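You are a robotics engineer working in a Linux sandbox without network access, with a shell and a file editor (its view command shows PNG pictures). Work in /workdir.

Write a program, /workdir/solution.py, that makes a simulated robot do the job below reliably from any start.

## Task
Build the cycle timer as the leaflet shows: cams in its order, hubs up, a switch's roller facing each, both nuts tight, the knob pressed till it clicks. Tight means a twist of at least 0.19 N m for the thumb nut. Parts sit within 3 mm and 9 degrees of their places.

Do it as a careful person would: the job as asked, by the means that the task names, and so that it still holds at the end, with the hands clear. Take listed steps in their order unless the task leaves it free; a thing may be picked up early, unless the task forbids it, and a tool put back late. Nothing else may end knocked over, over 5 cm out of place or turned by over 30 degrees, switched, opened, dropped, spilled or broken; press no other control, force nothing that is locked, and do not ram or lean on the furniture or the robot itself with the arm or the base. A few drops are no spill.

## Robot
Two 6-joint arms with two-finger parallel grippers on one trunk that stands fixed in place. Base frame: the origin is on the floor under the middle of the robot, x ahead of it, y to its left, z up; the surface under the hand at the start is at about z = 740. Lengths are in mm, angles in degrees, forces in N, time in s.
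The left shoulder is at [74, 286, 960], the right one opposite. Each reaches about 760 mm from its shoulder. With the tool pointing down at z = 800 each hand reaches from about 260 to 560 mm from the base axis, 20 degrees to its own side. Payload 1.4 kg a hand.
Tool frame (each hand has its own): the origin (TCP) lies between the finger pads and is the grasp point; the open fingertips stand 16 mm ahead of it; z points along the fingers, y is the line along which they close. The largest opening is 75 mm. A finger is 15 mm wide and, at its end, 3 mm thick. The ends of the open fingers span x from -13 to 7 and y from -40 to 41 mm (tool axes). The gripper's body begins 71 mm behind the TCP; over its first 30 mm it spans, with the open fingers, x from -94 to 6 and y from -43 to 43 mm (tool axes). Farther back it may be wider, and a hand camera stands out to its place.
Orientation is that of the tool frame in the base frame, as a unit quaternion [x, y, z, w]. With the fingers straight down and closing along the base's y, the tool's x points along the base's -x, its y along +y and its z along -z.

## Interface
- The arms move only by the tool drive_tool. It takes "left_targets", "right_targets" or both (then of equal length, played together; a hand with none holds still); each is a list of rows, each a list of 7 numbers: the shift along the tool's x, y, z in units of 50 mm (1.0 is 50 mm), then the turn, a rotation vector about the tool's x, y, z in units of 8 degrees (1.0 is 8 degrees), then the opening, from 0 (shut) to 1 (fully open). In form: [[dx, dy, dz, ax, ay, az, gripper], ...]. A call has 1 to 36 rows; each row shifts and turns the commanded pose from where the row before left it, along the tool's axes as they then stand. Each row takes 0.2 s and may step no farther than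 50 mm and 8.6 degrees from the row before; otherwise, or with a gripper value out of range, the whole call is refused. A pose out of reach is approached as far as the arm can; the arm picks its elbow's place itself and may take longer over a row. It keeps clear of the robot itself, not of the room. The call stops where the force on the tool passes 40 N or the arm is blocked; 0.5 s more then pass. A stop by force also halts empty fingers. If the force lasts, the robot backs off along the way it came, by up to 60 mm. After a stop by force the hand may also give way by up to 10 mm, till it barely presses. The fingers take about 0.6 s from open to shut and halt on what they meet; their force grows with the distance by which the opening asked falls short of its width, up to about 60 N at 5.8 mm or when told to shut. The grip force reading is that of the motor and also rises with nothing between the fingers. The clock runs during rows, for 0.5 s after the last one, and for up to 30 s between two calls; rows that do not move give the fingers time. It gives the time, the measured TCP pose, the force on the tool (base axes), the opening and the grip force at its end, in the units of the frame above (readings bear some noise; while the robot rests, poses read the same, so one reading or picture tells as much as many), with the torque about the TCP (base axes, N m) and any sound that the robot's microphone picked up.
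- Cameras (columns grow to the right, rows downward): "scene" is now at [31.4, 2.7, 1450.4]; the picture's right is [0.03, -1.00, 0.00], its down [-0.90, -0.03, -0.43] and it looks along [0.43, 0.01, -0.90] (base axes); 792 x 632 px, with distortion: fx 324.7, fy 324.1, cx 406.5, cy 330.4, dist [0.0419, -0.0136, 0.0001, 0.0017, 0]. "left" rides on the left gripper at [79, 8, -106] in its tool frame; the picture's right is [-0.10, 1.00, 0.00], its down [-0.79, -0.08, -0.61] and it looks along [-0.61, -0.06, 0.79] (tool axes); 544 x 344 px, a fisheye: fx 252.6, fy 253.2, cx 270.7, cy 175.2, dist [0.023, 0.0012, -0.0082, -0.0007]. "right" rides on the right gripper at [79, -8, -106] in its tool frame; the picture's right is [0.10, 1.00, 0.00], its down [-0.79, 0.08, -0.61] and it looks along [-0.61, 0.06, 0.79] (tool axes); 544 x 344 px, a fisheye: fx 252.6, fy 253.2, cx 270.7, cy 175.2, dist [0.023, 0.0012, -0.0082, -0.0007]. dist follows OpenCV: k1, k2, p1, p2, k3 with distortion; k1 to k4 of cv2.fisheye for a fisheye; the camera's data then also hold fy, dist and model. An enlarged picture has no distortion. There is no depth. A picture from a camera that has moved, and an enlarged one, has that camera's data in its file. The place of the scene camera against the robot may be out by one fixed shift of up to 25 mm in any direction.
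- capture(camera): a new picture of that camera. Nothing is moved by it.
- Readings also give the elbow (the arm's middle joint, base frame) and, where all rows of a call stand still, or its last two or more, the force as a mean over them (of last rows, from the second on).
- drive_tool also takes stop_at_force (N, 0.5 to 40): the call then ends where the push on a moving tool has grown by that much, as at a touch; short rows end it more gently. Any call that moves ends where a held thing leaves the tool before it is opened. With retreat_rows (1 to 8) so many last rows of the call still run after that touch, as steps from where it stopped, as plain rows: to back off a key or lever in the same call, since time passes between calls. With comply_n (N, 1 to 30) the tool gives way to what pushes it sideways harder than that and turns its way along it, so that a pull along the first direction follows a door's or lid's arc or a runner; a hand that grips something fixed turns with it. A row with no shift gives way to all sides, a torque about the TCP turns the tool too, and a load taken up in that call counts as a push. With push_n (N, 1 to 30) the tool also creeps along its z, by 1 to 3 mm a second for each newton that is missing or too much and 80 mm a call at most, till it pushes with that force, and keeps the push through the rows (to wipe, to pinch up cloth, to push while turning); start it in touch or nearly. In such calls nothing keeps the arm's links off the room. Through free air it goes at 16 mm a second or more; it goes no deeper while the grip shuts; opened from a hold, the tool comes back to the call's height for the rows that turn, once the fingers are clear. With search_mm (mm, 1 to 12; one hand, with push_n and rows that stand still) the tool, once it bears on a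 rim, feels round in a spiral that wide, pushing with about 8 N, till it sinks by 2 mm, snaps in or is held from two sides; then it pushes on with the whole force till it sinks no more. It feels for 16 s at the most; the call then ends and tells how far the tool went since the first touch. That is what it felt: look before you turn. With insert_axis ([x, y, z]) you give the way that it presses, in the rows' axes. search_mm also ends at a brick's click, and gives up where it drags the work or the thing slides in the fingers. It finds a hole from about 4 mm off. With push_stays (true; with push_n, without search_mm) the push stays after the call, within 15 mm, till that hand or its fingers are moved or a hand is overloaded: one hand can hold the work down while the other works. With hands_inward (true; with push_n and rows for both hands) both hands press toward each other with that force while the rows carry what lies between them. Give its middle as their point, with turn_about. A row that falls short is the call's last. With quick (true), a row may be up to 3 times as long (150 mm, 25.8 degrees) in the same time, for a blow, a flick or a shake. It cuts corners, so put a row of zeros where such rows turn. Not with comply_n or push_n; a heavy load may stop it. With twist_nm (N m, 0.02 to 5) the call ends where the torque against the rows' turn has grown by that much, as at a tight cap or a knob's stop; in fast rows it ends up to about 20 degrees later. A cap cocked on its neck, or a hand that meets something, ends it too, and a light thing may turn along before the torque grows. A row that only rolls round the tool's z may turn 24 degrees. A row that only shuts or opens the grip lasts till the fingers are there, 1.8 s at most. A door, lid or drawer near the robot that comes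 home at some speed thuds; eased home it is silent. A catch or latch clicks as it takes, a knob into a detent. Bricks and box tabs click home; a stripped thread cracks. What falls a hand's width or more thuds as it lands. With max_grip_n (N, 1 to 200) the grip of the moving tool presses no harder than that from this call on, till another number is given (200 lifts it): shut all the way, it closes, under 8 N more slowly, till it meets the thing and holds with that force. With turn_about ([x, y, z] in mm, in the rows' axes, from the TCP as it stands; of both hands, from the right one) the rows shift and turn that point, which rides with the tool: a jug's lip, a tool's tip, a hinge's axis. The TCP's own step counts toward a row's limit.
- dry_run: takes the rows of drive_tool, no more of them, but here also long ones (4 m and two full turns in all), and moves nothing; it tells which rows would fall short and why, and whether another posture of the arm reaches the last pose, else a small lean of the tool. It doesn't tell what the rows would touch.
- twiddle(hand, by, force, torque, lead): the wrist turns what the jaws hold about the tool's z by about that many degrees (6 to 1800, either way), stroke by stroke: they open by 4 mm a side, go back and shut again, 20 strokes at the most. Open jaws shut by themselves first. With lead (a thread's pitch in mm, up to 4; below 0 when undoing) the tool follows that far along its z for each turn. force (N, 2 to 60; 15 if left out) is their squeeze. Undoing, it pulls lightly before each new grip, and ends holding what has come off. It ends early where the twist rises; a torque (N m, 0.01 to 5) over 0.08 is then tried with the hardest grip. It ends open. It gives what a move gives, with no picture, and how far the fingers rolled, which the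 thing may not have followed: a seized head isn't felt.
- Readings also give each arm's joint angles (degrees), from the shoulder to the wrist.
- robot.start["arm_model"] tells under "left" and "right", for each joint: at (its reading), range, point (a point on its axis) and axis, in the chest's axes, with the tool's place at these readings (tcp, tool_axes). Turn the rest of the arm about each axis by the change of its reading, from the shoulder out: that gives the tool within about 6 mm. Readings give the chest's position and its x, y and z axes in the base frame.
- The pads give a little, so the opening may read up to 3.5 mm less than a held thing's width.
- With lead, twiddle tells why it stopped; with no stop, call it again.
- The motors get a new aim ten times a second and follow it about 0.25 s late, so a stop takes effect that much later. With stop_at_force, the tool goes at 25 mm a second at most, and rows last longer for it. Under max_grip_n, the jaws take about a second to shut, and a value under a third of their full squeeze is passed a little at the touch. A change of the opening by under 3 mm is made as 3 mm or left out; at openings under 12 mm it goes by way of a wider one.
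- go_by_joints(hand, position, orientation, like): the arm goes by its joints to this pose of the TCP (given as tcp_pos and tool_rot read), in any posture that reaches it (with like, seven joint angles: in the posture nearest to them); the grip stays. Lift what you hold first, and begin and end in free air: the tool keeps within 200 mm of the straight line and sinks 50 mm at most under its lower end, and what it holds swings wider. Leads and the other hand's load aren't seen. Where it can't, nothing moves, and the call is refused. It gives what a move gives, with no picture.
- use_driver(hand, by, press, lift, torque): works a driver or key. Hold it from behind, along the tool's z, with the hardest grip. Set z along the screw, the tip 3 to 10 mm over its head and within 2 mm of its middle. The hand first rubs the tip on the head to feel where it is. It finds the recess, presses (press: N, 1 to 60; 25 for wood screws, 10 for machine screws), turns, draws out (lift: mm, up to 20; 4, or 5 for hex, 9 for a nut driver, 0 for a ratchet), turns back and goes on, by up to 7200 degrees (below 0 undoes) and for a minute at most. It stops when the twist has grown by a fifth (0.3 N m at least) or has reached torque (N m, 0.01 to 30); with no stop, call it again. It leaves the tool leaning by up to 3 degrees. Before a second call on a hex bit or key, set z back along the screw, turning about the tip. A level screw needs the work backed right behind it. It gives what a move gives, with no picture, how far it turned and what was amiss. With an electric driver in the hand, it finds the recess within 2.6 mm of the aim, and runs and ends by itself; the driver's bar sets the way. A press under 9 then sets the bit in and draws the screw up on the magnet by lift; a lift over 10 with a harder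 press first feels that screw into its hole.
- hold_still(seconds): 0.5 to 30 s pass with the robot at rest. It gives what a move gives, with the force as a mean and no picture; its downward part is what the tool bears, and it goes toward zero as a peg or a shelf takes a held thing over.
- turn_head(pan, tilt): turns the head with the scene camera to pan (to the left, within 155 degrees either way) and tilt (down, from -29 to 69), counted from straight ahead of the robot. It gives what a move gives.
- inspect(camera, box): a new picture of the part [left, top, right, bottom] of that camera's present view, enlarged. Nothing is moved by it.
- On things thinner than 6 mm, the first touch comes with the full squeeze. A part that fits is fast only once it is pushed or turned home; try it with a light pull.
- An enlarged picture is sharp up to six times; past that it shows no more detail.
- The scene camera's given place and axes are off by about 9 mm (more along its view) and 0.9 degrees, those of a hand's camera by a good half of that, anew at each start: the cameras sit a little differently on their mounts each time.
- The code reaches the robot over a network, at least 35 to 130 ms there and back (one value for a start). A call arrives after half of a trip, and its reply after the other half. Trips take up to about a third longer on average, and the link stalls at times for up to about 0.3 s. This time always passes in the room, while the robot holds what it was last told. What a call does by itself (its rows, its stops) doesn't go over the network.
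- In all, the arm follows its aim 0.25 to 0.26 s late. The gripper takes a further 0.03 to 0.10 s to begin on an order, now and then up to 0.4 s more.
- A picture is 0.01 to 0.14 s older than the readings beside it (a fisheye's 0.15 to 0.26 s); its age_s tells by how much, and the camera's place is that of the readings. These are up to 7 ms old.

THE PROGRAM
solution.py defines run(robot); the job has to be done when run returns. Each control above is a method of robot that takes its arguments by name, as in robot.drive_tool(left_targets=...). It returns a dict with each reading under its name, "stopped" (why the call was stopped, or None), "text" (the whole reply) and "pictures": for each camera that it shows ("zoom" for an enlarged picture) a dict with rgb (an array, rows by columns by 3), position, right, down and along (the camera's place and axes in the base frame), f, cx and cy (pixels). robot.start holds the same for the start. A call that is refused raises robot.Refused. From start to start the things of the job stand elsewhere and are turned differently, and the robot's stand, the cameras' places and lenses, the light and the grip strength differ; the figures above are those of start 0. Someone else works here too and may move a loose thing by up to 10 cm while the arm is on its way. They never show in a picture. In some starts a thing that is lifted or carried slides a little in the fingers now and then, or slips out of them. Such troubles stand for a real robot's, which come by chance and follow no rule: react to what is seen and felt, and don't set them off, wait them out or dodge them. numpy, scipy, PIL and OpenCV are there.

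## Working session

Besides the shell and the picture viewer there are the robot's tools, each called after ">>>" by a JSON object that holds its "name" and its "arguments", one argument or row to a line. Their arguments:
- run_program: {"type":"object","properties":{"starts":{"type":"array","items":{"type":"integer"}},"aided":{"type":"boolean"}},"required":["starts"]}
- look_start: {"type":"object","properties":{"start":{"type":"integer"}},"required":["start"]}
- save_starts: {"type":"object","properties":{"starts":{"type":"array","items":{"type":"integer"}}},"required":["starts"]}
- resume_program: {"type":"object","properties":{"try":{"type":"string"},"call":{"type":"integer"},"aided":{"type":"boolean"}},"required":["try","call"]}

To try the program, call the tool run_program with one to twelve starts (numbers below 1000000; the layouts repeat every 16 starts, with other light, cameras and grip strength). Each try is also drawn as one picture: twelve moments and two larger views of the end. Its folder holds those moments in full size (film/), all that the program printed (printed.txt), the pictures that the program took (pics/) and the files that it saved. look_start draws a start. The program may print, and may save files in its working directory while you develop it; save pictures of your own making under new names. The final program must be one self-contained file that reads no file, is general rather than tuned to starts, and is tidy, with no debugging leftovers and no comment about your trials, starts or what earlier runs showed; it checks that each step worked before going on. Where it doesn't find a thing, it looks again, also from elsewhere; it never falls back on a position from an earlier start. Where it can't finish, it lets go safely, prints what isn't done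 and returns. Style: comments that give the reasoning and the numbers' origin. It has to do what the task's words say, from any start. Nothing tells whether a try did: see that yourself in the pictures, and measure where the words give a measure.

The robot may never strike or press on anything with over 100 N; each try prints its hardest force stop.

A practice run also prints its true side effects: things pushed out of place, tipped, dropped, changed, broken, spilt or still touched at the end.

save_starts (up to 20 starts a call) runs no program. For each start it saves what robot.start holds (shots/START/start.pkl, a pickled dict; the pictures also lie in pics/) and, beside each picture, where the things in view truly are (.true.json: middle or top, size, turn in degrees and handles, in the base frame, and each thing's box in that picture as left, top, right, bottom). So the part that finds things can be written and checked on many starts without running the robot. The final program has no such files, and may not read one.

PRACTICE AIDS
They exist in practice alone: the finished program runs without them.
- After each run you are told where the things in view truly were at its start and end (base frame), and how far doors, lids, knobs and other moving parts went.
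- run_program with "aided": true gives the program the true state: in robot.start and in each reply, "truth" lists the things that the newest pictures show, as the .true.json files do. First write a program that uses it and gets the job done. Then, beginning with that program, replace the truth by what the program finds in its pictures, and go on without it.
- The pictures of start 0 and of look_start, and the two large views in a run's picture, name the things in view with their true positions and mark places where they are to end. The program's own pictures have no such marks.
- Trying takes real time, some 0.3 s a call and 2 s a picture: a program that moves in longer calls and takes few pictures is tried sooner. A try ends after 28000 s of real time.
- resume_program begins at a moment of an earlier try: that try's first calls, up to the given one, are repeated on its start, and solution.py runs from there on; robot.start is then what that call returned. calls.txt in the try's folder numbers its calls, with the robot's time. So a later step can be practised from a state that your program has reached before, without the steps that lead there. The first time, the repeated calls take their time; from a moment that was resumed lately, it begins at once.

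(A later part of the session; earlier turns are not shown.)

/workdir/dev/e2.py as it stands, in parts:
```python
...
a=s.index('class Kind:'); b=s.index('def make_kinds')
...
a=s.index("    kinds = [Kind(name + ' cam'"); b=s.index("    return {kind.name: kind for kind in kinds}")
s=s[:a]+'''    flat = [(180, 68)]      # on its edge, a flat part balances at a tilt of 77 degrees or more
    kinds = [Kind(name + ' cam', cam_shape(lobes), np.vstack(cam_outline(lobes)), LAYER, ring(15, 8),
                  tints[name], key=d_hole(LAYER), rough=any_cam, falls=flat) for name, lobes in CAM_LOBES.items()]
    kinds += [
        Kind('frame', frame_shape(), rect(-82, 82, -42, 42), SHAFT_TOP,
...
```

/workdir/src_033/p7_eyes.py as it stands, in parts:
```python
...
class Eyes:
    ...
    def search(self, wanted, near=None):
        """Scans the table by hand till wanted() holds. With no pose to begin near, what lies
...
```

```bash
cd /workdir && python3 - <<'E'
import glob, cv2, numpy as np, re
ims=[]
for d in sorted(glob.glob('runs/034_start*')):
    fs=sorted(glob.glob(d+'/pics/*_zoom.png'), key=lambda f:int(re.search(r'/(\d+)_zoom',f).group(1)))
    im=cv2.resize(cv2.imread(fs[-1]),(400,400),interpolation=cv2.INTER_AREA)
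    cv2.putText(im,d[-3:],(5,22),0,.8,(0,0,255),2); ims.append(im)
cv2.imwrite('pics/a.png',np.vstack([np.hstack(ims[i:i+4]) for i in (0,4,8)]))
E
```

```text
(no output)
```

View /workdir/pics/a.png

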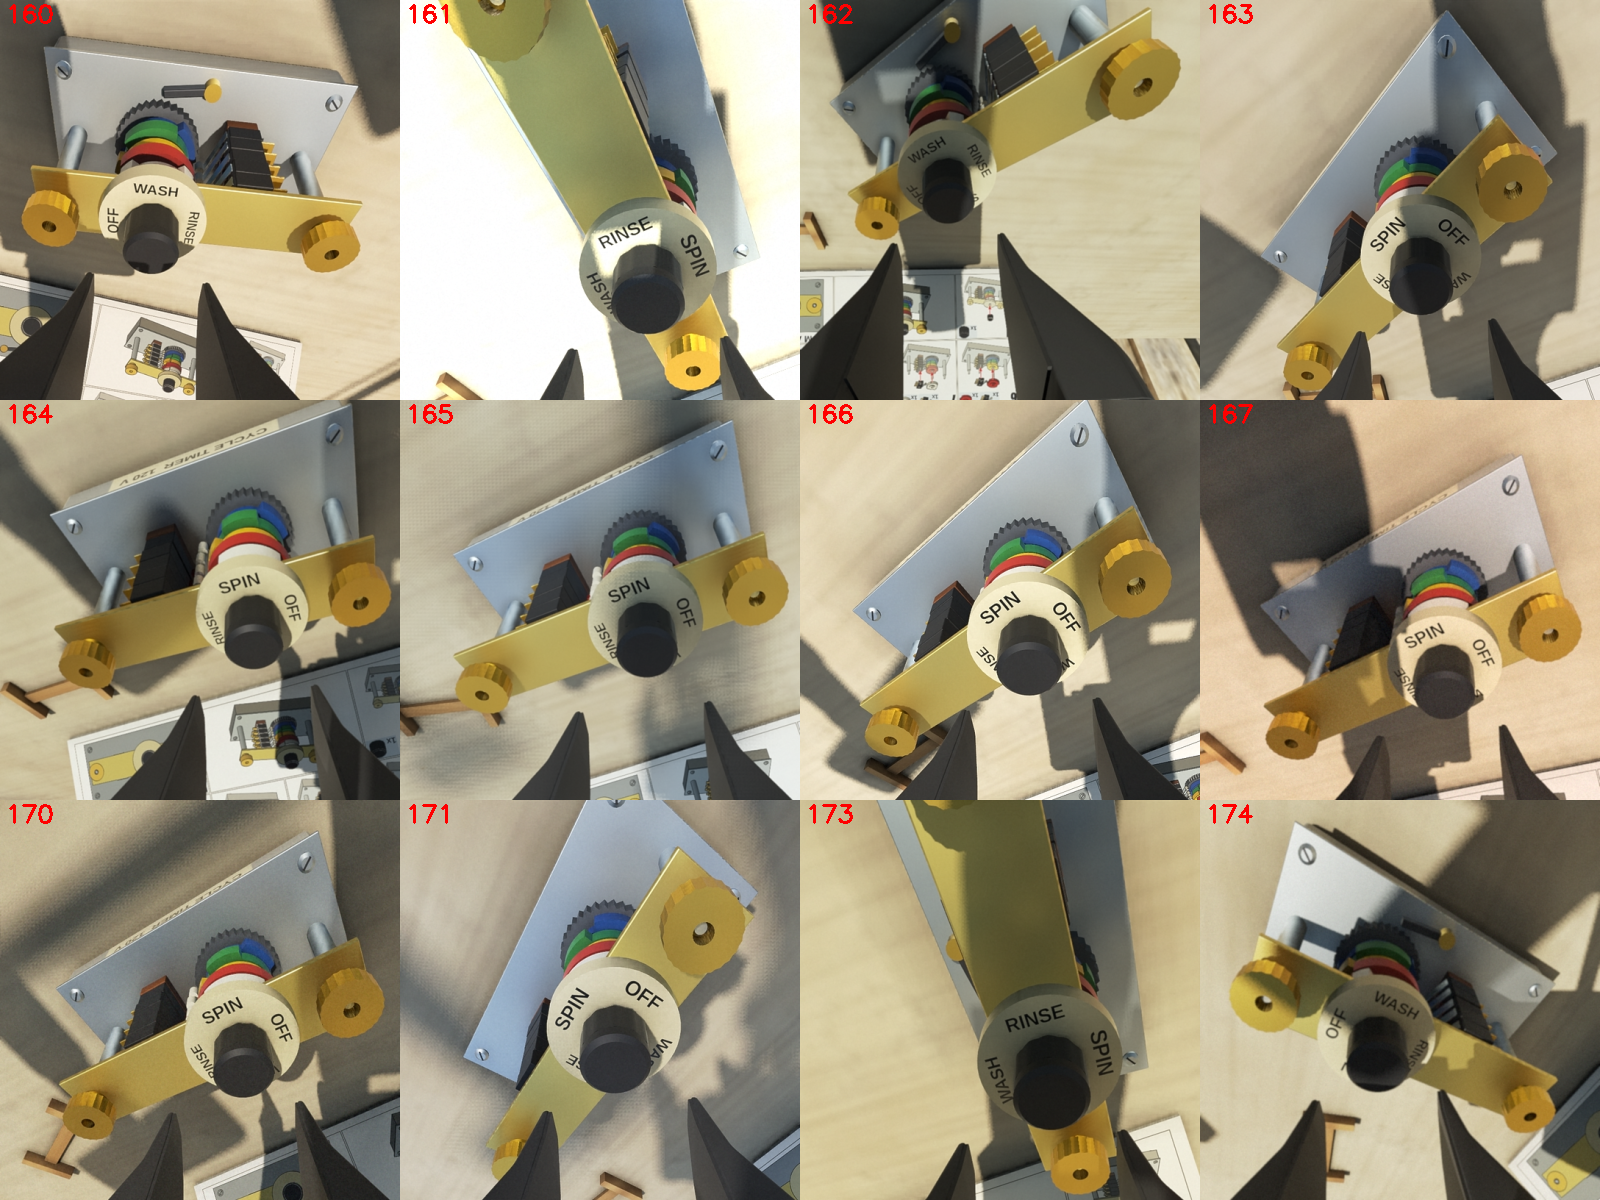

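```bash
cd /workdir; md5sum solution.py
```

```text
94348a9d433468cb6de9902c7aa22e5c  solution.py
```

>>> {"name": "run_program", "arguments": {
  "starts": [168,169,172,175,176,177,178,180,186,188,189,190]
}}

```text
start 168: the program ran to its end; ended at 1365 s after 836 calls; force stops 0; side effects: none; picture: runs/035_start168/film.png
truly, at the start (base frame, mm): timer frame middle [406.0, 169.0, 799.0], turned -96.0 degrees; ratchet wheel middle [268.0, 216.0, 744.0], turned 25.0 degrees; switch spacer middle [208.0, -168.0, 744.0], turned 75.0 degrees; blue cam middle [548.0, 407.0, 745.0], turned -173.0 degrees; micro switch middle [395.0, 35.0, 745.0], turned -139.0 degrees; green cam middle [529.0, 328.0, 745.0], turned 63.0 degrees; micro switch middle [337.0, -113.0, 745.0], turned 121.0 degrees; yellow cam middle [325.0, 461.0, 745.0], turned -90.0 degrees; micro switch middle [330.0, -195.0, 745.0], turned 13.0 degrees; red cam middle [288.0, 38.0, 745.0], turned 57.0 degrees; micro switch middle [213.0, 47.0, 745.0], turned -135.0 degrees; white cam middle [523.0, 76.0, 745.0], turned -96.0 degrees; micro switch middle [399.0, -228.0, 745.0], turned -142.0 degrees; top plate middle [491.0, -59.0, 753.0], turned -96.0 degrees; cycle dial middle [452.0, 369.0, 744.0], turned -132.0 degrees; thumb nut middle [544.0, 132.0, 748.0], turned 101.0 degrees
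truly, at the end (base frame, mm): timer frame middle [406.0, 169.0, 799.0], turned -96.0 degrees; ratchet wheel middle [409.0, 190.0, 774.0], turned -96.0 degrees; switch spacer middle [404.0, 143.0, 774.0], turned -96.0 degrees; blue cam middle [409.0, 189.0, 783.0], turned -96.0 degrees; micro switch middle [404.0, 146.0, 783.0], turned -97.0 degrees; green cam middle [408.0, 190.0, 794.0], turned -96.0 degrees; micro switch middle [403.0, 145.0, 794.0], turned -96.0 degrees; yellow cam middle [409.0, 189.0, 805.0], turned -96.0 degrees; micro switch middle [403.0, 145.0, 805.0], turned -95.0 degrees; red cam middle [408.0, 189.0, 816.0], turned -96.0 degrees; micro switch middle [404.0, 145.0, 816.0], turned -96.0 degrees; white cam middle [407.0, 190.0, 827.0], turned -96.0 degrees; micro switch middle [404.0, 145.0, 827.0], turned -96.0 degrees; top plate middle [406.0, 170.0, 835.0], turned -96.0 degrees; cycle dial middle [408.0, 190.0, 841.0], turned -97.0 degrees; thumb nut middle [414.0, 237.0, 845.0], turned -12.0 degrees
The cycle timer is built.

start 169: the program ran to its end; ended at 1516 s after 889 calls; force stops 0; side effects: none; picture: runs/035_start169/film.png
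truly, at the start (base frame, mm): timer frame middle [421.0, 165.0, 799.0], turned -93.0 degrees; ratchet wheel middle [539.0, 106.0, 744.0], turned 13.0 degrees; switch spacer middle [301.0, -192.0, 744.0], turned 171.0 degrees; blue cam middle [459.0, 410.0, 745.0], turned -77.0 degrees; micro switch middle [522.0, 196.0, 745.0], turned -14.0 degrees; green cam middle [549.0, 301.0, 745.0], turned -102.0 degrees; micro switch middle [288.0, 220.0, 745.0], turned -92.0 degrees; yellow cam middle [360.0, 438.0, 745.0], turned -78.0 degrees; micro switch middle [308.0, 88.0, 745.0], turned 39.0 degrees; red cam middle [396.0, 305.0, 745.0], turned 153.0 degrees; micro switch middle [380.0, -205.0, 745.0], turned -9.0 degrees; white cam middle [468.0, 340.0, 745.0], turned 83.0 degrees; micro switch middle [567.0, -205.0, 745.0], turned -164.0 degrees; top plate middle [478.0, -85.0, 753.0], turned -132.0 degrees; cycle dial middle [334.0, 542.0, 744.0], turned -136.0 degrees; thumb nut middle [231.0, 74.0, 748.0], turned -114.0 degrees
truly, at the end (base frame, mm): timer frame middle [421.0, 165.0, 799.0], turned -93.0 degrees; ratchet wheel middle [422.0, 185.0, 774.0], turned -92.0 degrees; switch spacer middle [420.0, 138.0, 774.0], turned 88.0 degrees; blue cam middle [421.0, 185.0, 783.0], turned -93.0 degrees; micro switch middle [419.0, 141.0, 805.0], turned -93.0 degrees; green cam middle [421.0, 186.0, 794.0], turned -93.0 degrees; micro switch middle [419.0, 141.0, 783.0], turned -92.0 degrees; yellow cam middle [421.0, 185.0, 805.0], turned -93.0 degrees; micro switch middle [419.0, 142.0, 794.0], turned -92.0 degrees; red cam middle [421.0, 185.0, 816.0], turned -93.0 degrees; micro switch middle [419.0, 142.0, 816.0], turned -93.0 degrees; white cam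 middle [419.0, 185.0, 827.0], turned -93.0 degrees; micro switch middle [419.0, 141.0, 827.0], turned -93.0 degrees; top plate middle [420.0, 166.0, 835.0], turned -93.0 degrees; cycle dial middle [421.0, 186.0, 841.0], turned -93.0 degrees; thumb nut middle [417.0, 97.0, 845.0], turned -164.0 degrees
The cycle timer is built.

start 172: the program ran to its end; ended at 1542 s after 929 calls; force stops 0; side effects: none; picture: runs/035_start172/film.png
truly, at the start (base frame, mm): timer frame middle [497.0, 97.0, 799.0], turned -85.0 degrees; ratchet wheel middle [352.0, 121.0, 744.0], turned -46.0 degrees; switch spacer middle [580.0, -14.0, 744.0], turned -117.0 degrees; blue cam middle [612.0, 354.0, 745.0], turned 12.0 degrees; micro switch middle [454.0, -291.0, 745.0], turned 151.0 degrees; green cam middle [603.0, 229.0, 745.0], turned -162.0 degrees; micro switch middle [402.0, -178.0, 745.0], turned -35.0 degrees; yellow cam middle [324.0, 270.0, 745.0], turned -95.0 degrees; micro switch middle [365.0, -278.0, 745.0], turned -24.0 degrees; red cam middle [605.0, 107.0, 745.0], turned 89.0 degrees; micro switch middle [359.0, -37.0, 745.0], turned -11.0 degrees; white cam middle [517.0, 356.0, 745.0], turned -117.0 degrees; micro switch middle [432.0, -34.0, 745.0], turned 108.0 degrees; top plate middle [524.0, -163.0, 753.0], turned -87.0 degrees; cycle dial middle [361.0, 452.0, 744.0], turned -111.0 degrees; thumb nut middle [323.0, 22.0, 748.0], turned -76.0 degrees
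truly, at the end (base frame, mm): timer frame middle [497.0, 97.0, 799.0], turned -85.0 degrees; ratchet wheel middle [496.0, 117.0, 774.0], turned -85.0 degrees; switch spacer middle [500.0, 71.0, 774.0], turned 95.0 degrees; blue cam middle [495.0, 117.0, 783.0], turned -85.0 degrees; micro switch middle [499.0, 73.0, 794.0], turned -85.0 degrees; green cam middle [495.0, 117.0, 794.0], turned -85.0 degrees; micro switch middle [499.0, 73.0, 816.0], turned -85.0 degrees; yellow cam middle [495.0, 117.0, 805.0], turned -85.0 degrees; micro switch middle [499.0, 73.0, 827.0], turned -85.0 degrees; red cam middle [495.0, 117.0, 816.0], turned -85.0 degrees; micro switch middle [499.0, 73.0, 783.0], turned -85.0 degrees; white cam middle [493.0, 117.0, 827.0], turned -85.0 degrees; micro switch middle [499.0, 73.0, 805.0], turned -85.0 degrees; top plate middle [497.0, 97.0, 835.0], turned -85.0 degrees; cycle dial middle [496.0, 117.0, 841.0], turned -85.0 degrees; thumb nut middle [503.0, 29.0, 845.0], turned -12.0 degrees
The cycle timer is built.

start 175: the program ran to its end; ended at 1928 s after 1102 calls; force stops 0; side effects: none; picture: runs/035_start175/film.png
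truly, at the start (base frame, mm): timer frame middle [454.0, 166.0, 799.0], turned -99.0 degrees; ratchet wheel middle [278.0, 254.0, 744.0], turned -42.0 degrees; switch spacer middle [344.0, 43.0, 744.0], turned -43.0 degrees; blue cam middle [583.0, 267.0, 745.0], turned 75.0 degrees; micro switch middle [351.0, -160.0, 745.0], turned 57.0 degrees; green cam middle [544.0, 69.0, 745.0], turned -91.0 degrees; micro switch middle [273.0, -19.0, 745.0], turned -94.0 degrees; yellow cam middle [491.0, 334.0, 745.0], turned -100.0 degrees; micro switch middle [353.0, -89.0, 745.0], turned -79.0 degrees; red cam middle [313.0, 129.0, 745.0], turned 171.0 degrees; micro switch middle [237.0, 51.0, 745.0], turned -85.0 degrees; white cam middle [573.0, 434.0, 745.0], turned -103.0 degrees; micro switch middle [562.0, -189.0, 745.0], turned 123.0 degrees; top plate middle [494.0, -70.0, 753.0], turned -96.0 degrees; cycle dial middle [503.0, 440.0, 744.0], turned -103.0 degrees; thumb nut middle [439.0, 358.0, 748.0], turned -127.0 degrees
truly, at the end (base frame, mm): timer frame middle [454.0, 166.0, 799.0], turned -99.0 degrees; ratchet wheel middle [457.0, 185.0, 774.0], turned -99.0 degrees; switch spacer middle [450.0, 139.0, 774.0], turned -98.0 degrees; blue cam middle [457.0, 185.0, 783.0], turned -99.0 degrees; micro switch middle [450.0, 142.0, 805.0], turned -98.0 degrees; green cam middle [457.0, 185.0, 794.0], turned -99.0 degrees; micro switch middle [450.0, 142.0, 783.0], turned -98.0 degrees; yellow cam middle [457.0, 185.0, 805.0], turned -99.0 degrees; micro switch middle [450.0, 142.0, 794.0], turned -99.0 degrees; red cam middle [457.0, 185.0, 816.0], turned -99.0 degrees; micro switch middle [450.0, 142.0, 827.0], turned -99.0 degrees; white cam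 middle [456.0, 186.0, 827.0], turned -99.0 degrees; micro switch middle [451.0, 142.0, 816.0], turned -99.0 degrees; top plate middle [454.0, 167.0, 835.0], turned -99.0 degrees; cycle dial middle [457.0, 186.0, 841.0], turned -99.0 degrees; thumb nut middle [443.0, 99.0, 845.0], turned -173.0 degrees
At the switch: the switch was not found
At the switch: the switch was not found
The cycle timer is built.

start 176: the program ran to its end; ended at 1570 s after 891 calls; force stops 0; side effects: none; picture: runs/035_start176/film.png
truly, at the start (base frame, mm): timer frame middle [448.0, 14.0, 799.0], turned 131.0 degrees; ratchet wheel middle [318.0, 16.0, 744.0], turned -158.0 degrees; switch spacer middle [571.0, -214.0, 744.0], turned 139.0 degrees; blue cam middle [278.0, 90.0, 745.0], turned -17.0 degrees; micro switch middle [483.0, -384.0, 745.0], turned 2.0 degrees; green cam middle [467.0, 185.0, 745.0], turned 134.0 degrees; micro switch middle [648.0, -400.0, 745.0], turned -89.0 degrees; yellow cam middle [196.0, 8.0, 745.0], turned -48.0 degrees; micro switch middle [483.0, -217.0, 745.0], turned -71.0 degrees; red cam middle [363.0, 112.0, 745.0], turned 26.0 degrees; micro switch middle [451.0, -298.0, 745.0], turned 66.0 degrees; white cam middle [366.0, 253.0, 745.0], turned 134.0 degrees; micro switch middle [614.0, -288.0, 745.0], turned 174.0 degrees; top plate middle [635.0, -162.0, 753.0], turned -63.0 degrees; cycle dial middle [195.0, 238.0, 744.0], turned -60.0 degrees; thumb nut middle [579.0, -22.0, 748.0], turned 22.0 degrees
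truly, at the end (base frame, mm): timer frame middle [448.0, 15.0, 799.0], turned 130.0 degrees; ratchet wheel middle [461.0, -1.0, 774.0], turned 130.0 degrees; switch spacer middle [431.0, 35.0, 774.0], turned -50.0 degrees; blue cam middle [461.0, 0.0, 783.0], turned 133.0 degrees; micro switch middle [432.0, 33.0, 794.0], turned 130.0 degrees; green cam middle [461.0, -1.0, 794.0], turned 131.0 degrees; micro switch middle [433.0, 33.0, 827.0], turned 130.0 degrees; yellow cam middle [461.0, -1.0, 805.0], turned 131.0 degrees; micro switch middle [433.0, 33.0, 783.0], turned 130.0 degrees; red cam middle [461.0, -1.0, 816.0], turned 130.0 degrees; micro switch middle [433.0, 34.0, 805.0], turned 131.0 degrees; white cam middle [462.0, 1.0, 827.0], turned 130.0 degrees; micro switch middle [433.0, 34.0, 816.0], turned 130.0 degrees; top plate middle [448.0, 15.0, 835.0], turned 130.0 degrees; cycle dial middle [461.0, -1.0, 841.0], turned 130.0 degrees; thumb nut middle [492.0, -37.0, 845.0], turned -41.0 degrees
The cycle timer is built.

start 177: the program ran to its end; ended at 1464 s after 868 calls; force stops 0; side effects: none; picture: runs/035_start177/film.png
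truly, at the start (base frame, mm): timer frame middle [456.0, 196.0, 799.0], turned -179.0 degrees; ratchet wheel middle [299.0, 306.0, 744.0], turned -43.0 degrees; switch spacer middle [302.0, 186.0, 744.0], turned -39.0 degrees; blue cam middle [530.0, 443.0, 745.0], turned -15.0 degrees; micro switch middle [465.0, -183.0, 745.0], turned -3.0 degrees; green cam middle [507.0, 31.0, 745.0], turned -60.0 degrees; micro switch middle [315.0, -242.0, 745.0], turned -28.0 degrees; yellow cam middle [429.0, 405.0, 745.0], turned -96.0 degrees; micro switch middle [322.0, -143.0, 745.0], turned 10.0 degrees; red cam middle [384.0, 308.0, 745.0], turned 65.0 degrees; micro switch middle [381.0, -77.0, 745.0], turned 134.0 degrees; white cam middle [539.0, 322.0, 745.0], turned 51.0 degrees; micro switch middle [401.0, 25.0, 745.0], turned -44.0 degrees; top plate middle [588.0, -55.0, 753.0], turned -82.0 degrees; cycle dial middle [363.0, 473.0, 744.0], turned -91.0 degrees; thumb nut middle [606.0, 77.0, 748.0], turned -70.0 degrees
truly, at the end (base frame, mm): timer frame middle [456.0, 196.0, 799.0], turned -179.0 degrees; ratchet wheel middle [476.0, 197.0, 774.0], turned -178.0 degrees; switch spacer middle [429.0, 195.0, 774.0], turned -179.0 degrees; blue cam middle [476.0, 197.0, 783.0], turned -178.0 degrees; micro switch middle [431.0, 196.0, 827.0], turned -179.0 degrees; green cam middle [476.0, 197.0, 794.0], turned -178.0 degrees; micro switch middle [431.0, 195.0, 816.0], turned -179.0 degrees; yellow cam middle [476.0, 197.0, 805.0], turned -178.0 degrees; micro switch middle [431.0, 196.0, 794.0], turned -179.0 degrees; red cam middle [476.0, 197.0, 816.0], turned -179.0 degrees; micro switch middle [432.0, 196.0, 783.0], turned -178.0 degrees; white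 cam middle [476.0, 199.0, 827.0], turned -179.0 degrees; micro switch middle [432.0, 195.0, 805.0], turned -179.0 degrees; top plate middle [456.0, 197.0, 835.0], turned -179.0 degrees; cycle dial middle [476.0, 197.0, 841.0], turned -179.0 degrees; thumb nut middle [524.0, 198.0, 845.0], turned -9.0 degrees
The cycle timer is built.

start 178: the program ran to its end; ended at 1590 s after 933 calls; force stops 0; side effects: none; picture: runs/035_start178/film.png
truly, at the start (base frame, mm): timer frame middle [514.0, 145.0, 799.0], turned 96.0 degrees; ratchet wheel middle [332.0, 66.0, 744.0], turned 143.0 degrees; switch spacer middle [387.0, 215.0, 744.0], turned -54.0 degrees; blue cam middle [641.0, 323.0, 745.0], turned -126.0 degrees; micro switch middle [465.0, -19.0, 745.0], turned 66.0 degrees; green cam middle [619.0, 75.0, 745.0], turned 31.0 degrees; micro switch middle [285.0, -12.0, 745.0], turned -116.0 degrees; yellow cam middle [611.0, 447.0, 745.0], turned -142.0 degrees; micro switch middle [362.0, -151.0, 745.0], turned -82.0 degrees; red cam middle [685.0, 154.0, 745.0], turned -71.0 degrees; micro switch middle [390.0, -282.0, 745.0], turned -17.0 degrees; white cam middle [585.0, 281.0, 745.0], turned -118.0 degrees; micro switch middle [492.0, -232.0, 745.0], turned 100.0 degrees; top plate middle [561.0, -101.0, 753.0], turned -117.0 degrees; cycle dial middle [763.0, 210.0, 744.0], turned 24.0 degrees; thumb nut middle [408.0, 25.0, 748.0], turned 77.0 degrees
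truly, at the end (base frame, mm): timer frame middle [514.0, 145.0, 799.0], turned 96.0 degrees; ratchet wheel middle [517.0, 125.0, 774.0], turned 96.0 degrees; switch spacer middle [512.0, 172.0, 774.0], turned 97.0 degrees; blue cam middle [517.0, 125.0, 783.0], turned 96.0 degrees; micro switch middle [512.0, 169.0, 794.0], turned 96.0 degrees; green cam middle [517.0, 125.0, 794.0], turned 96.0 degrees; micro switch middle [512.0, 169.0, 783.0], turned 96.0 degrees; yellow cam middle [516.0, 125.0, 805.0], turned 95.0 degrees; micro switch middle [512.0, 169.0, 805.0], turned 96.0 degrees; red cam middle [516.0, 125.0, 816.0], turned 95.0 degrees; micro switch middle [512.0, 169.0, 816.0], turned 96.0 degrees; white cam middle [518.0, 125.0, 827.0], turned 95.0 degrees; micro switch middle [512.0, 169.0, 827.0], turned 96.0 degrees; top plate middle [515.0, 144.0, 835.0], turned 95.0 degrees; cycle dial middle [516.0, 125.0, 841.0], turned 96.0 degrees; thumb nut middle [521.0, 77.0, 845.0], turned 33.0 degrees
The cycle timer is built.

start 180: the program ran to its end; ended at 2113 s after 1273 calls; force stops 1, the hardest at 40 N; side effects: none; picture: runs/035_start180/film.png
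truly, at the start (base frame, mm): timer frame middle [540.0, 174.0, 799.0], turned -93.0 degrees; ratchet wheel middle [439.0, 210.0, 744.0], turned 21.0 degrees; switch spacer middle [335.0, 11.0, 744.0], turned -47.0 degrees; blue cam middle [562.0, 310.0, 745.0], turned -77.0 degrees; micro switch middle [408.0, -73.0, 745.0], turned -114.0 degrees; green cam middle [649.0, 306.0, 745.0], turned -20.0 degrees; micro switch middle [378.0, 90.0, 745.0], turned 27.0 degrees; yellow cam middle [658.0, 377.0, 745.0], turned -83.0 degrees; micro switch middle [538.0, -214.0, 745.0], turned -46.0 degrees; red cam middle [478.0, 349.0, 745.0], turned -40.0 degrees; micro switch middle [337.0, -70.0, 745.0], turned 35.0 degrees; white cam middle [642.0, 135.0, 745.0], turned 96.0 degrees; micro switch middle [478.0, -116.0, 745.0], turned 133.0 degrees; top plate middle [629.0, -40.0, 753.0], turned -89.0 degrees; cycle dial middle [370.0, 515.0, 744.0], turned -106.0 degrees; thumb nut middle [445.0, 117.0, 748.0], turned -180.0 degrees
truly, at the end (base frame, mm): timer frame middle [539.0, 173.0, 799.0], turned -94.0 degrees; ratchet wheel middle [541.0, 193.0, 774.0], turned -94.0 degrees; switch spacer middle [537.0, 146.0, 774.0], turned -95.0 degrees; blue cam middle [541.0, 192.0, 783.0], turned -94.0 degrees; micro switch middle [538.0, 149.0, 794.0], turned -94.0 degrees; green cam middle [541.0, 193.0, 794.0], turned -94.0 degrees; micro switch middle [538.0, 149.0, 827.0], turned -93.0 degrees; yellow cam middle [541.0, 193.0, 805.0], turned -94.0 degrees; micro switch middle [538.0, 149.0, 816.0], turned -94.0 degrees; red cam middle [541.0, 193.0, 816.0], turned -94.0 degrees; micro switch middle [538.0, 149.0, 783.0], turned -95.0 degrees; white cam middle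 [539.0, 193.0, 827.0], turned -94.0 degrees; micro switch middle [538.0, 149.0, 805.0], turned -95.0 degrees; top plate middle [539.0, 172.0, 835.0], turned -94.0 degrees; cycle dial middle [540.0, 192.0, 841.0], turned -94.0 degrees; thumb nut middle [544.0, 240.0, 845.0], turned -3.0 degrees
At the switch: a pose is out of the left arm's reach
At the top plate: the left arm was stopped: stopped in row 13 (left hand): the held thing left the tool; the commanded pose is now the measured one
At the top plate: the top plate is not on its seat
At the top plate: the left arm was stopped: stopped in row 4 (left hand): the held thing left the tool; the commanded pose is now the measured one
At the top plate: the top plate is not seen in the fingers
The cycle timer is built.

start 186: the program ran to its end; ended at 1437 s after 862 calls; force stops 0; side effects: none; picture: runs/035_start186/film.png
truly, at the start (base frame, mm): timer frame middle [485.0, 150.0, 799.0], turned -88.0 degrees; ratchet wheel middle [518.0, 416.0, 744.0], turned -119.0 degrees; switch spacer middle [495.0, -168.0, 744.0], turned -93.0 degrees; blue cam middle [418.0, 369.0, 745.0], turned -72.0 degrees; micro switch middle [574.0, 98.0, 745.0], turned 163.0 degrees; green cam middle [432.0, 271.0, 745.0], turned 94.0 degrees; micro switch middle [301.0, -53.0, 745.0], turned 171.0 degrees; yellow cam middle [252.0, 324.0, 745.0], turned -43.0 degrees; micro switch middle [399.0, -85.0, 745.0], turned 117.0 degrees; red cam middle [381.0, 102.0, 745.0], turned 70.0 degrees; micro switch middle [293.0, 103.0, 745.0], turned 161.0 degrees; white cam middle [390.0, 193.0, 745.0], turned -121.0 degrees; micro switch middle [348.0, -225.0, 745.0], turned -70.0 degrees; top plate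 middle [570.0, -53.0, 753.0], turned -60.0 degrees; cycle dial middle [309.0, 507.0, 744.0], turned -140.0 degrees; thumb nut middle [269.0, 21.0, 748.0], turned -162.0 degrees
truly, at the end (base frame, mm): timer frame middle [485.0, 150.0, 799.0], turned -88.0 degrees; ratchet wheel middle [484.0, 170.0, 774.0], turned -88.0 degrees; switch spacer middle [486.0, 123.0, 774.0], turned 93.0 degrees; blue cam middle [484.0, 170.0, 783.0], turned -88.0 degrees; micro switch middle [485.0, 126.0, 827.0], turned -88.0 degrees; green cam middle [484.0, 170.0, 794.0], turned -88.0 degrees; micro switch middle [485.0, 125.0, 794.0], turned -88.0 degrees; yellow cam middle [484.0, 170.0, 805.0], turned -88.0 degrees; micro switch middle [485.0, 125.0, 805.0], turned -87.0 degrees; red cam middle [484.0, 170.0, 816.0], turned -88.0 degrees; micro switch middle [486.0, 126.0, 783.0], turned -87.0 degrees; white cam middle [482.0, 169.0, 827.0], turned -88.0 degrees; micro switch middle [486.0, 126.0, 816.0], turned -88.0 degrees; top plate middle [484.0, 150.0, 835.0], turned -88.0 degrees; cycle dial middle [484.0, 169.0, 841.0], turned -89.0 degrees; thumb nut middle [482.0, 218.0, 845.0], turned -100.0 degrees
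At the switch: the right arm was stopped: stopped in row 7 (right hand): the held thing left the tool; the commanded pose is now the measured one
At the top plate: the left arm was stopped: stopped in row 5 (left hand): the held thing left the tool; the commanded pose is now the measured one
At the top plate: the top plate is not on its seat
The cycle timer is built.

start 188: the program ran to its end; ended at 1572 s after 930 calls; force stops 0; side effects: none; picture: runs/035_start188/film.png
truly, at the start (base frame, mm): timer frame middle [497.0, 97.0, 799.0], turned -85.0 degrees; ratchet wheel middle [352.0, 121.0, 744.0], turned -46.0 degrees; switch spacer middle [580.0, -14.0, 744.0], turned -117.0 degrees; blue cam middle [612.0, 354.0, 745.0], turned 12.0 degrees; micro switch middle [454.0, -291.0, 745.0], turned 151.0 degrees; green cam middle [603.0, 229.0, 745.0], turned -162.0 degrees; micro switch middle [402.0, -178.0, 745.0], turned -35.0 degrees; yellow cam middle [324.0, 270.0, 745.0], turned -95.0 degrees; micro switch middle [365.0, -278.0, 745.0], turned -24.0 degrees; red cam middle [605.0, 107.0, 745.0], turned 89.0 degrees; micro switch middle [359.0, -37.0, 745.0], turned -11.0 degrees; white cam middle [517.0, 356.0, 745.0], turned -117.0 degrees; micro switch middle [432.0, -34.0, 745.0], turned 108.0 degrees; top plate middle [524.0, -163.0, 753.0], turned -87.0 degrees; cycle dial middle [361.0, 452.0, 744.0], turned -111.0 degrees; thumb nut middle [323.0, 22.0, 748.0], turned -76.0 degrees
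truly, at the end (base frame, mm): timer frame middle [497.0, 97.0, 799.0], turned -85.0 degrees; ratchet wheel middle [496.0, 117.0, 774.0], turned -85.0 degrees; switch spacer middle [500.0, 70.0, 774.0], turned 95.0 degrees; blue cam middle [496.0, 117.0, 783.0], turned -85.0 degrees; micro switch middle [500.0, 73.0, 805.0], turned -85.0 degrees; green cam middle [495.0, 117.0, 794.0], turned -85.0 degrees; micro switch middle [499.0, 73.0, 816.0], turned -85.0 degrees; yellow cam middle [496.0, 117.0, 805.0], turned -85.0 degrees; micro switch middle [499.0, 73.0, 827.0], turned -85.0 degrees; red cam middle [496.0, 117.0, 816.0], turned -85.0 degrees; micro switch middle [500.0, 73.0, 783.0], turned -85.0 degrees; white cam middle [494.0, 117.0, 827.0], turned -85.0 degrees; micro switch middle [499.0, 73.0, 794.0], turned -85.0 degrees; top plate middle [498.0, 97.0, 835.0], turned -85.0 degrees; cycle dial middle [496.0, 117.0, 841.0], turned -85.0 degrees; thumb nut middle [503.0, 29.0, 845.0], turned -14.0 degrees
The cycle timer is built.

start 189: the program ran to its end; ended at 1493 s after 911 calls; force stops 0; side effects: none; picture: runs/035_start189/film.png
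truly, at the start (base frame, mm): timer frame middle [415.0, 206.0, 799.0], turned -177.0 degrees; ratchet wheel middle [223.0, 223.0, 744.0], turned -35.0 degrees; switch spacer middle [206.0, -117.0, 744.0], turned -147.0 degrees; blue cam middle [367.0, 397.0, 745.0], turned -34.0 degrees; micro switch middle [370.0, -155.0, 745.0], turned -148.0 degrees; green cam middle [450.0, 62.0, 745.0], turned -27.0 degrees; micro switch middle [248.0, 4.0, 745.0], turned -1.0 degrees; yellow cam middle [251.0, 309.0, 745.0], turned -75.0 degrees; micro switch middle [344.0, 93.0, 745.0], turned -82.0 degrees; red cam middle [398.0, 302.0, 745.0], turned 165.0 degrees; micro switch middle [329.0, -40.0, 745.0], turned -161.0 degrees; white cam middle [273.0, 125.0, 745.0], turned -125.0 degrees; micro switch middle [338.0, -227.0, 745.0], turned -106.0 degrees; top plate middle [463.0, -63.0, 753.0], turned -95.0 degrees; cycle dial middle [424.0, 492.0, 744.0], turned -104.0 degrees; thumb nut middle [188.0, 43.0, 748.0], turned -4.0 degrees
truly, at the end (base frame, mm): timer frame middle [415.0, 206.0, 799.0], turned -177.0 degrees; ratchet wheel middle [435.0, 207.0, 774.0], turned -177.0 degrees; switch spacer middle [388.0, 204.0, 774.0], turned 1.0 degrees; blue cam middle [435.0, 207.0, 783.0], turned -177.0 degrees; micro switch middle [390.0, 205.0, 816.0], turned -178.0 degrees; green cam middle [435.0, 207.0, 794.0], turned -178.0 degrees; micro switch middle [391.0, 205.0, 827.0], turned -177.0 degrees; yellow cam middle [435.0, 207.0, 805.0], turned -178.0 degrees; micro switch middle [391.0, 205.0, 794.0], turned -177.0 degrees; red cam middle [435.0, 207.0, 816.0], turned -178.0 degrees; micro switch middle [391.0, 205.0, 783.0], turned -177.0 degrees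; white cam middle [435.0, 209.0, 827.0], turned -178.0 degrees; micro switch middle [391.0, 205.0, 805.0], turned -177.0 degrees; top plate middle [416.0, 206.0, 835.0], turned -178.0 degrees; cycle dial middle [435.0, 207.0, 841.0], turned -177.0 degrees; thumb nut middle [483.0, 209.0, 845.0], turned 59.0 degrees
The cycle timer is built.

start 190: the program ran to its end; ended at 1559 s after 937 calls; force stops 0; side effects: none; picture: runs/035_start190/film.png
truly, at the start (base frame, mm): timer frame middle [393.0, 104.0, 799.0], turned 21.0 degrees; ratchet wheel middle [270.0, 55.0, 744.0], turned -52.0 degrees; switch spacer middle [369.0, -186.0, 744.0], turned 105.0 degrees; blue cam middle [220.0, 144.0, 745.0], turned -29.0 degrees; micro switch middle [573.0, -223.0, 745.0], turned -179.0 degrees; green cam middle [369.0, 229.0, 745.0], turned -125.0 degrees; micro switch middle [400.0, -324.0, 745.0], turned -68.0 degrees; yellow cam middle [182.0, 202.0, 745.0], turned -59.0 degrees; micro switch middle [643.0, -107.0, 745.0], turned 94.0 degrees; red cam middle [301.0, 197.0, 745.0], turned 22.0 degrees; micro switch middle [323.0, -126.0, 745.0], turned -77.0 degrees; white cam middle [322.0, 316.0, 745.0], turned -67.0 degrees; micro switch middle [341.0, -39.0, 745.0], turned 119.0 degrees; top plate middle [482.0, -72.0, 753.0], turned -53.0 degrees; cycle dial middle [248.0, 355.0, 744.0], turned -72.0 degrees; thumb nut middle [516.0, -10.0, 748.0], turned -37.0 degrees
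truly, at the end (base frame, mm): timer frame middle [393.0, 105.0, 799.0], turned 21.0 degrees; ratchet wheel middle [374.0, 98.0, 774.0], turned 21.0 degrees; switch spacer middle [418.0, 114.0, 774.0], turned 21.0 degrees; blue cam middle [374.0, 98.0, 783.0], turned 21.0 degrees; micro switch middle [415.0, 113.0, 816.0], turned 21.0 degrees; green cam middle [373.0, 98.0, 794.0], turned 21.0 degrees; micro switch middle [415.0, 114.0, 805.0], turned 20.0 degrees; yellow cam middle [373.0, 98.0, 805.0], turned 21.0 degrees; micro switch middle [415.0, 114.0, 827.0], turned 23.0 degrees; red cam middle [374.0, 98.0, 816.0], turned 21.0 degrees; micro switch middle [415.0, 113.0, 783.0], turned 21.0 degrees; white cam middle [374.0, 96.0, 827.0], turned 21.0 degrees; micro switch middle [416.0, 113.0, 794.0], turned 21.0 degrees; top plate middle [392.0, 105.0, 835.0], turned 21.0 degrees; cycle dial middle [374.0, 98.0, 841.0], turned 21.0 degrees; thumb nut middle [329.0, 81.0, 845.0], turned -28.0 degrees
At the top plate: the left arm was stopped: stopped in row 13 (left hand): the held thing left the tool; the commanded pose is now the measured one
At the top plate: the top plate is not on its seat
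The cycle timer is built.
```

```bash
cd /workdir; sed -n 2285,2500p solution.py
```

```text
FIRM = .4       # what is aimed at; much above it the hardest grip slips
SNUG = .13      # more than a free nut ever reads; the lighter grip slips at about 0.2


class Builder:
    def __init__(self, robot):
        self.link, self.world = Link(robot), World()
        self.arms = {side: Arm(self.link, self.world, side) for side in SIDE}
        self.eyes = Eyes(self.link, self.world, self.arms)
        self.steps = None       # those of the leaflet that are still to do

    def prepare(self):
        self.stand_back()
        self.eyes.sight_platform()
        cams = self.eyes.read_leaflet()
        for _ in self.eyes.glances():
            self.eyes.survey()
            if self.world.frame.mapped:
                break
        else:
            raise Trouble('the frame was not found')
        self.steps = seats_in_order(cams)
        try:
            self.eyes.search(lambda: not self.eyes.missing())
        except MISHAPS as trouble:      # what is still missing is sought again at its step
            print('While looking for the parts:', trouble)

    def build(self):
        self.prepare()
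        while self.steps:
            self.do_step(*self.steps[0])
            self.steps.pop(0)

    def do_step(self, name, seat):
        self.link.sounds = ''
        for attempts_left in range(7, -1, -1):
            try:
                if attempts_left < 7:
                    self.recover(seat)
                if seat.thing is None:
                    self.fit(self.fetch(name, seat), seat)
                return self.finish(seat)
            except MISHAPS as trouble:
                print(f'At the {name}: {trouble}')
                if not attempts_left:
                    raise

    def recover(self, seat):
        """Gets the hands empty and clear, to go on with a step afresh."""
        for arm in self.arms.values():
            if not arm.parked:
                arm.confirm_aim()
                arm.set_opening(arm.opening)        # gives a slipping part time to fall
                if arm.has_lost_load() or not arm.load:
                    self.let_go(arm, seat)
                if not self.rise(arm):      # the fingers have hold of something that is fast
                    self.let_go(arm, seat)
                    self.rise(arm)
                if arm.load:
                    self.put_down(arm)
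        frame = self.world.frame
        if frame.last_seen is not None:
            self.stand_back()
            self.eyes.find_frame(frame.last_seen, 110.)
            frame.last_seen = None

    def stand_back(self):
        for arm in self.arms.values():
            arm.park()

    def leave_off(self):
        """Ends with the hands empty and clear, as far as that can be done."""
        for _ in range(3):
            try:
                if self.steps:
                    self.recover(self.steps[0][1])
                return self.stand_back()
            except MISHAPS as trouble:
                print('While clearing the hands:', trouble)

    def let_go(self, arm, seat):
        """Opens the fingers. A part that they had over its seat may well be on it now."""
        thing, arm.load = arm.load, None
        if thing:
            thing.lose(arm.tool, falling=True)
            if thing.target is not None and norm((arm.tool - self.world.place(self.world.frame))[:2, 3]) < 110:
                seat.thing, thing.seat = thing, thing.target
        if arm.opening < arm.read('width'):
            arm.release()

    def rise(self, arm):
        """Straight up out of whatever the hand is in; tells whether it came free."""
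        frame, tool = self.world.place(self.world.frame), arm.tool
        near_frame = norm((tool - frame)[:2, 3]) < 130
        height = frame[2, 3] + SHAFT_TOP + 40 if near_frame else self.world.table + HOVER + 12
        for z in np.arange(tool[2, 3], height - 3, 18.) + 18:
            goal = shift(z=min(z, height) - tool[2, 3]) @ tool
            if joint_margin(self.world.joints(arm.side, goal)) < -1:
                break       # no higher at this reach; the way on will lead inward
            arm.glide(goal)
            if arm.tool[2, 3] < goal[2, 3] - 9:
                arm.glide(arm.tool)
                return False
        return True

    # Getting hold of a part.

    def fetch(self, name, seat):
        """Gets a part of that name into a hand that can fit it; gives the arm."""
        for _ in range(12):
            loose = [thing for thing in self.world.named(name) if thing.seat is None]
            for thing in loose:
                if not thing.mapped and (thing.last_seen is not None or not any(t.mapped for t in loose)):
                    self.eyes.find(thing)
            legs = [(plan(self.world, thing, seat), thing) for thing in loose if thing.mapped]
            leg, thing = min(legs, key=lambda option: option[0][0] if option[0] else np.inf)
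            if not leg:
                self.drag(thing)
                continue
            _, side, grasp, spot = leg
            was_calibrated = self.arms[side].calibrated
            arm = self.eyes.ready(side)
            arm.opening = opening_for(grasp.width, PLAY_AT_PICK)
            seen = self.hover(arm, thing, grasp.T) if was_calibrated else None
            # One that fell onto something is laid flat first, where it is better seen which way up it is.
            lies_well = thing.kind is thing.kind.upright and not (thing.has_fallen and thing.rest)
            if seen is not None and self.pick(arm, thing, grasp, seen):
                if spot is None and lies_well:
                    return arm
                self.put_down(arm, spot)
        raise Trouble(f'the {name} could not be picked up')

    def hover(self, arm, thing, tool):
        """Where the part is seen from over the tool's pose; None if the plan has to be made anew."""
        kind, planned = thing.kind, self.world.place(thing)
        above = shift(z=HOVER) @ planned @ tool
        _, look = lookout(self.world, arm.side, self.world.obstacles(), planned @ tool)
        arm.travel(arm.joints_for(look))
        seen = (self.eyes.measure_fallen if thing.has_fallen else self.eyes.measure)(arm, thing)
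        if seen is None:
            thing.lose(planned, falling=thing.rest > 0 and not thing.has_fallen)
            thing.failed_grasps.append(planned @ tool)
            return None
        if not kind.repeats:
            seen = seen @ pose(rz(yaw_of(inv(seen) @ planned)))
        change = untwist(inv(planned) @ seen)
        if thing.kind is not kind or norm(change[:3]) > 12 or norm(change[3:]) > 7:
            return None
        if norm(look - above) > 1:
            arm.glide(above)
        return pose(rz(change[5]) @ planned[:3, :3], seen[:3, 3])

    def pick(self, arm, thing, grasp, seen):
        """Grips and lifts the part; tells whether it came along."""
        goal = seen @ grasp.T

        def height():
            return (arm.tool - goal)[2, 3]
        arm.glide(shift(z=10) @ goal)
        arm.poise(goal, 6.)
        # A light touch finds the table's height. Beside a raised part there may be nothing to
        # touch, so the shoulder is urged on only as far as its friction calls for.
        arm.stroke(height() if thing.rest else 6.5, 0. if thing.rest else 1.)
        for lean in (.4, .8, 1.2):
            if thing.rest and height() > 2:
                arm.stroke(min(height(), 6.), lean)
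        held = inv(arm.tool) @ seen
        if height() < 7.5:      # else a finger has come down on something
            arm.set_opening(0.)
        if not -5 < arm.read('width') - grasp.width < 3:
            arm.set_opening(opening_for(grasp.width, PLAY_AT_PICK))
            arm.glide(shift(z=HOVER) @ goal)
            thing.failed_grasps.append(goal)
            return False
        held[1, 3] = inv(grasp.T)[1, 3]     # the fingers have centred it
        arm.load, arm.held = thing, held
        thing.mapped, thing.target, thing.stance = False, None, pose()
        arm.glide(shift(z=HOVER) @ goal)
        _, look = lookout(self.world, arm.side, self.world.obstacles(), goal)
        if norm((look - goal)[:2, 3]) > 1:
            arm.glide(look)
        self.eyes.measure_load(arm, just_taken=True)
        return True

    def drag(self, thing):
        """Slides a part to a better place under the shut fingertips."""
        dragging = plan_dragging(self.world, thing)
        if not dragging:
            thing.lose(self.world.place(thing))     # it may have been mistaken
            raise Trouble(f'the {thing.name} is out of reach')
        side, touch, way = dragging
        arm = self.eyes.ready(side)
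        arm.opening = AJAR
        seen = self.hover(arm, thing, touch)
        if seen is not None:
            arm.set_opening(0.)
            arm.glide(shift(z=10) @ seen @ touch)
            arm.poise(seen @ touch, 6.)
            arm.stroke(9., .7)
            arm.drag(way, 5.)
            thing.lose(shift(*.7 * way) @ seen, falling=thing.rest + thing.kind.height > LAYER)
            arm.glide(shift(z=25) @ arm.tool)

    def put_down(self, arm, spot=None):
        thing, width = arm.load, arm.read('width')
        spot = nearest_spot(self.world, arm) if spot is None else spot
        goal = spot @ inv(arm.held)
        goal = shift(z=max(0, self.world.table - tips_of(goal, width))) @ goal
        arm.travel(arm.joints_for(shift(z=HOVER) @ goal))
        arm.glide(shift(z=-2) @ goal, step=3., may_stop=True)
        self.world.put(thing, arm.tool @ arm.held, (3, 3, 3))
        thing.relays += 1
        if tilt_of(spot) > 5:
            thing.lose(spot, falling=True)
        arm.load = None
        arm.set_opening(opening_for(width, PLAY_AT_PICK))
```

```bash
cd /workdir && python3 - <<'E'
import glob, cv2, numpy as np, re
ims=[]
for d in sorted(glob.glob('runs/035_start*')):
    fs=sorted(glob.glob(d+'/pics/*_zoom.png'), key=lambda f:int(re.search(r'/(\d+)_zoom',f).group(1)))
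    im=cv2.resize(cv2.imread(fs[-1]),(360,360),interpolation=cv2.INTER_AREA)
    cv2.putText(im,d[-3:],(5,22),0,.8,(0,0,255),2); ims.append(im)
cv2.imwrite('pics/a.png',np.vstack([np.hstack(ims[i:i+4]) for i in (0,4,8)]))
E
```

```text
(no output)
```

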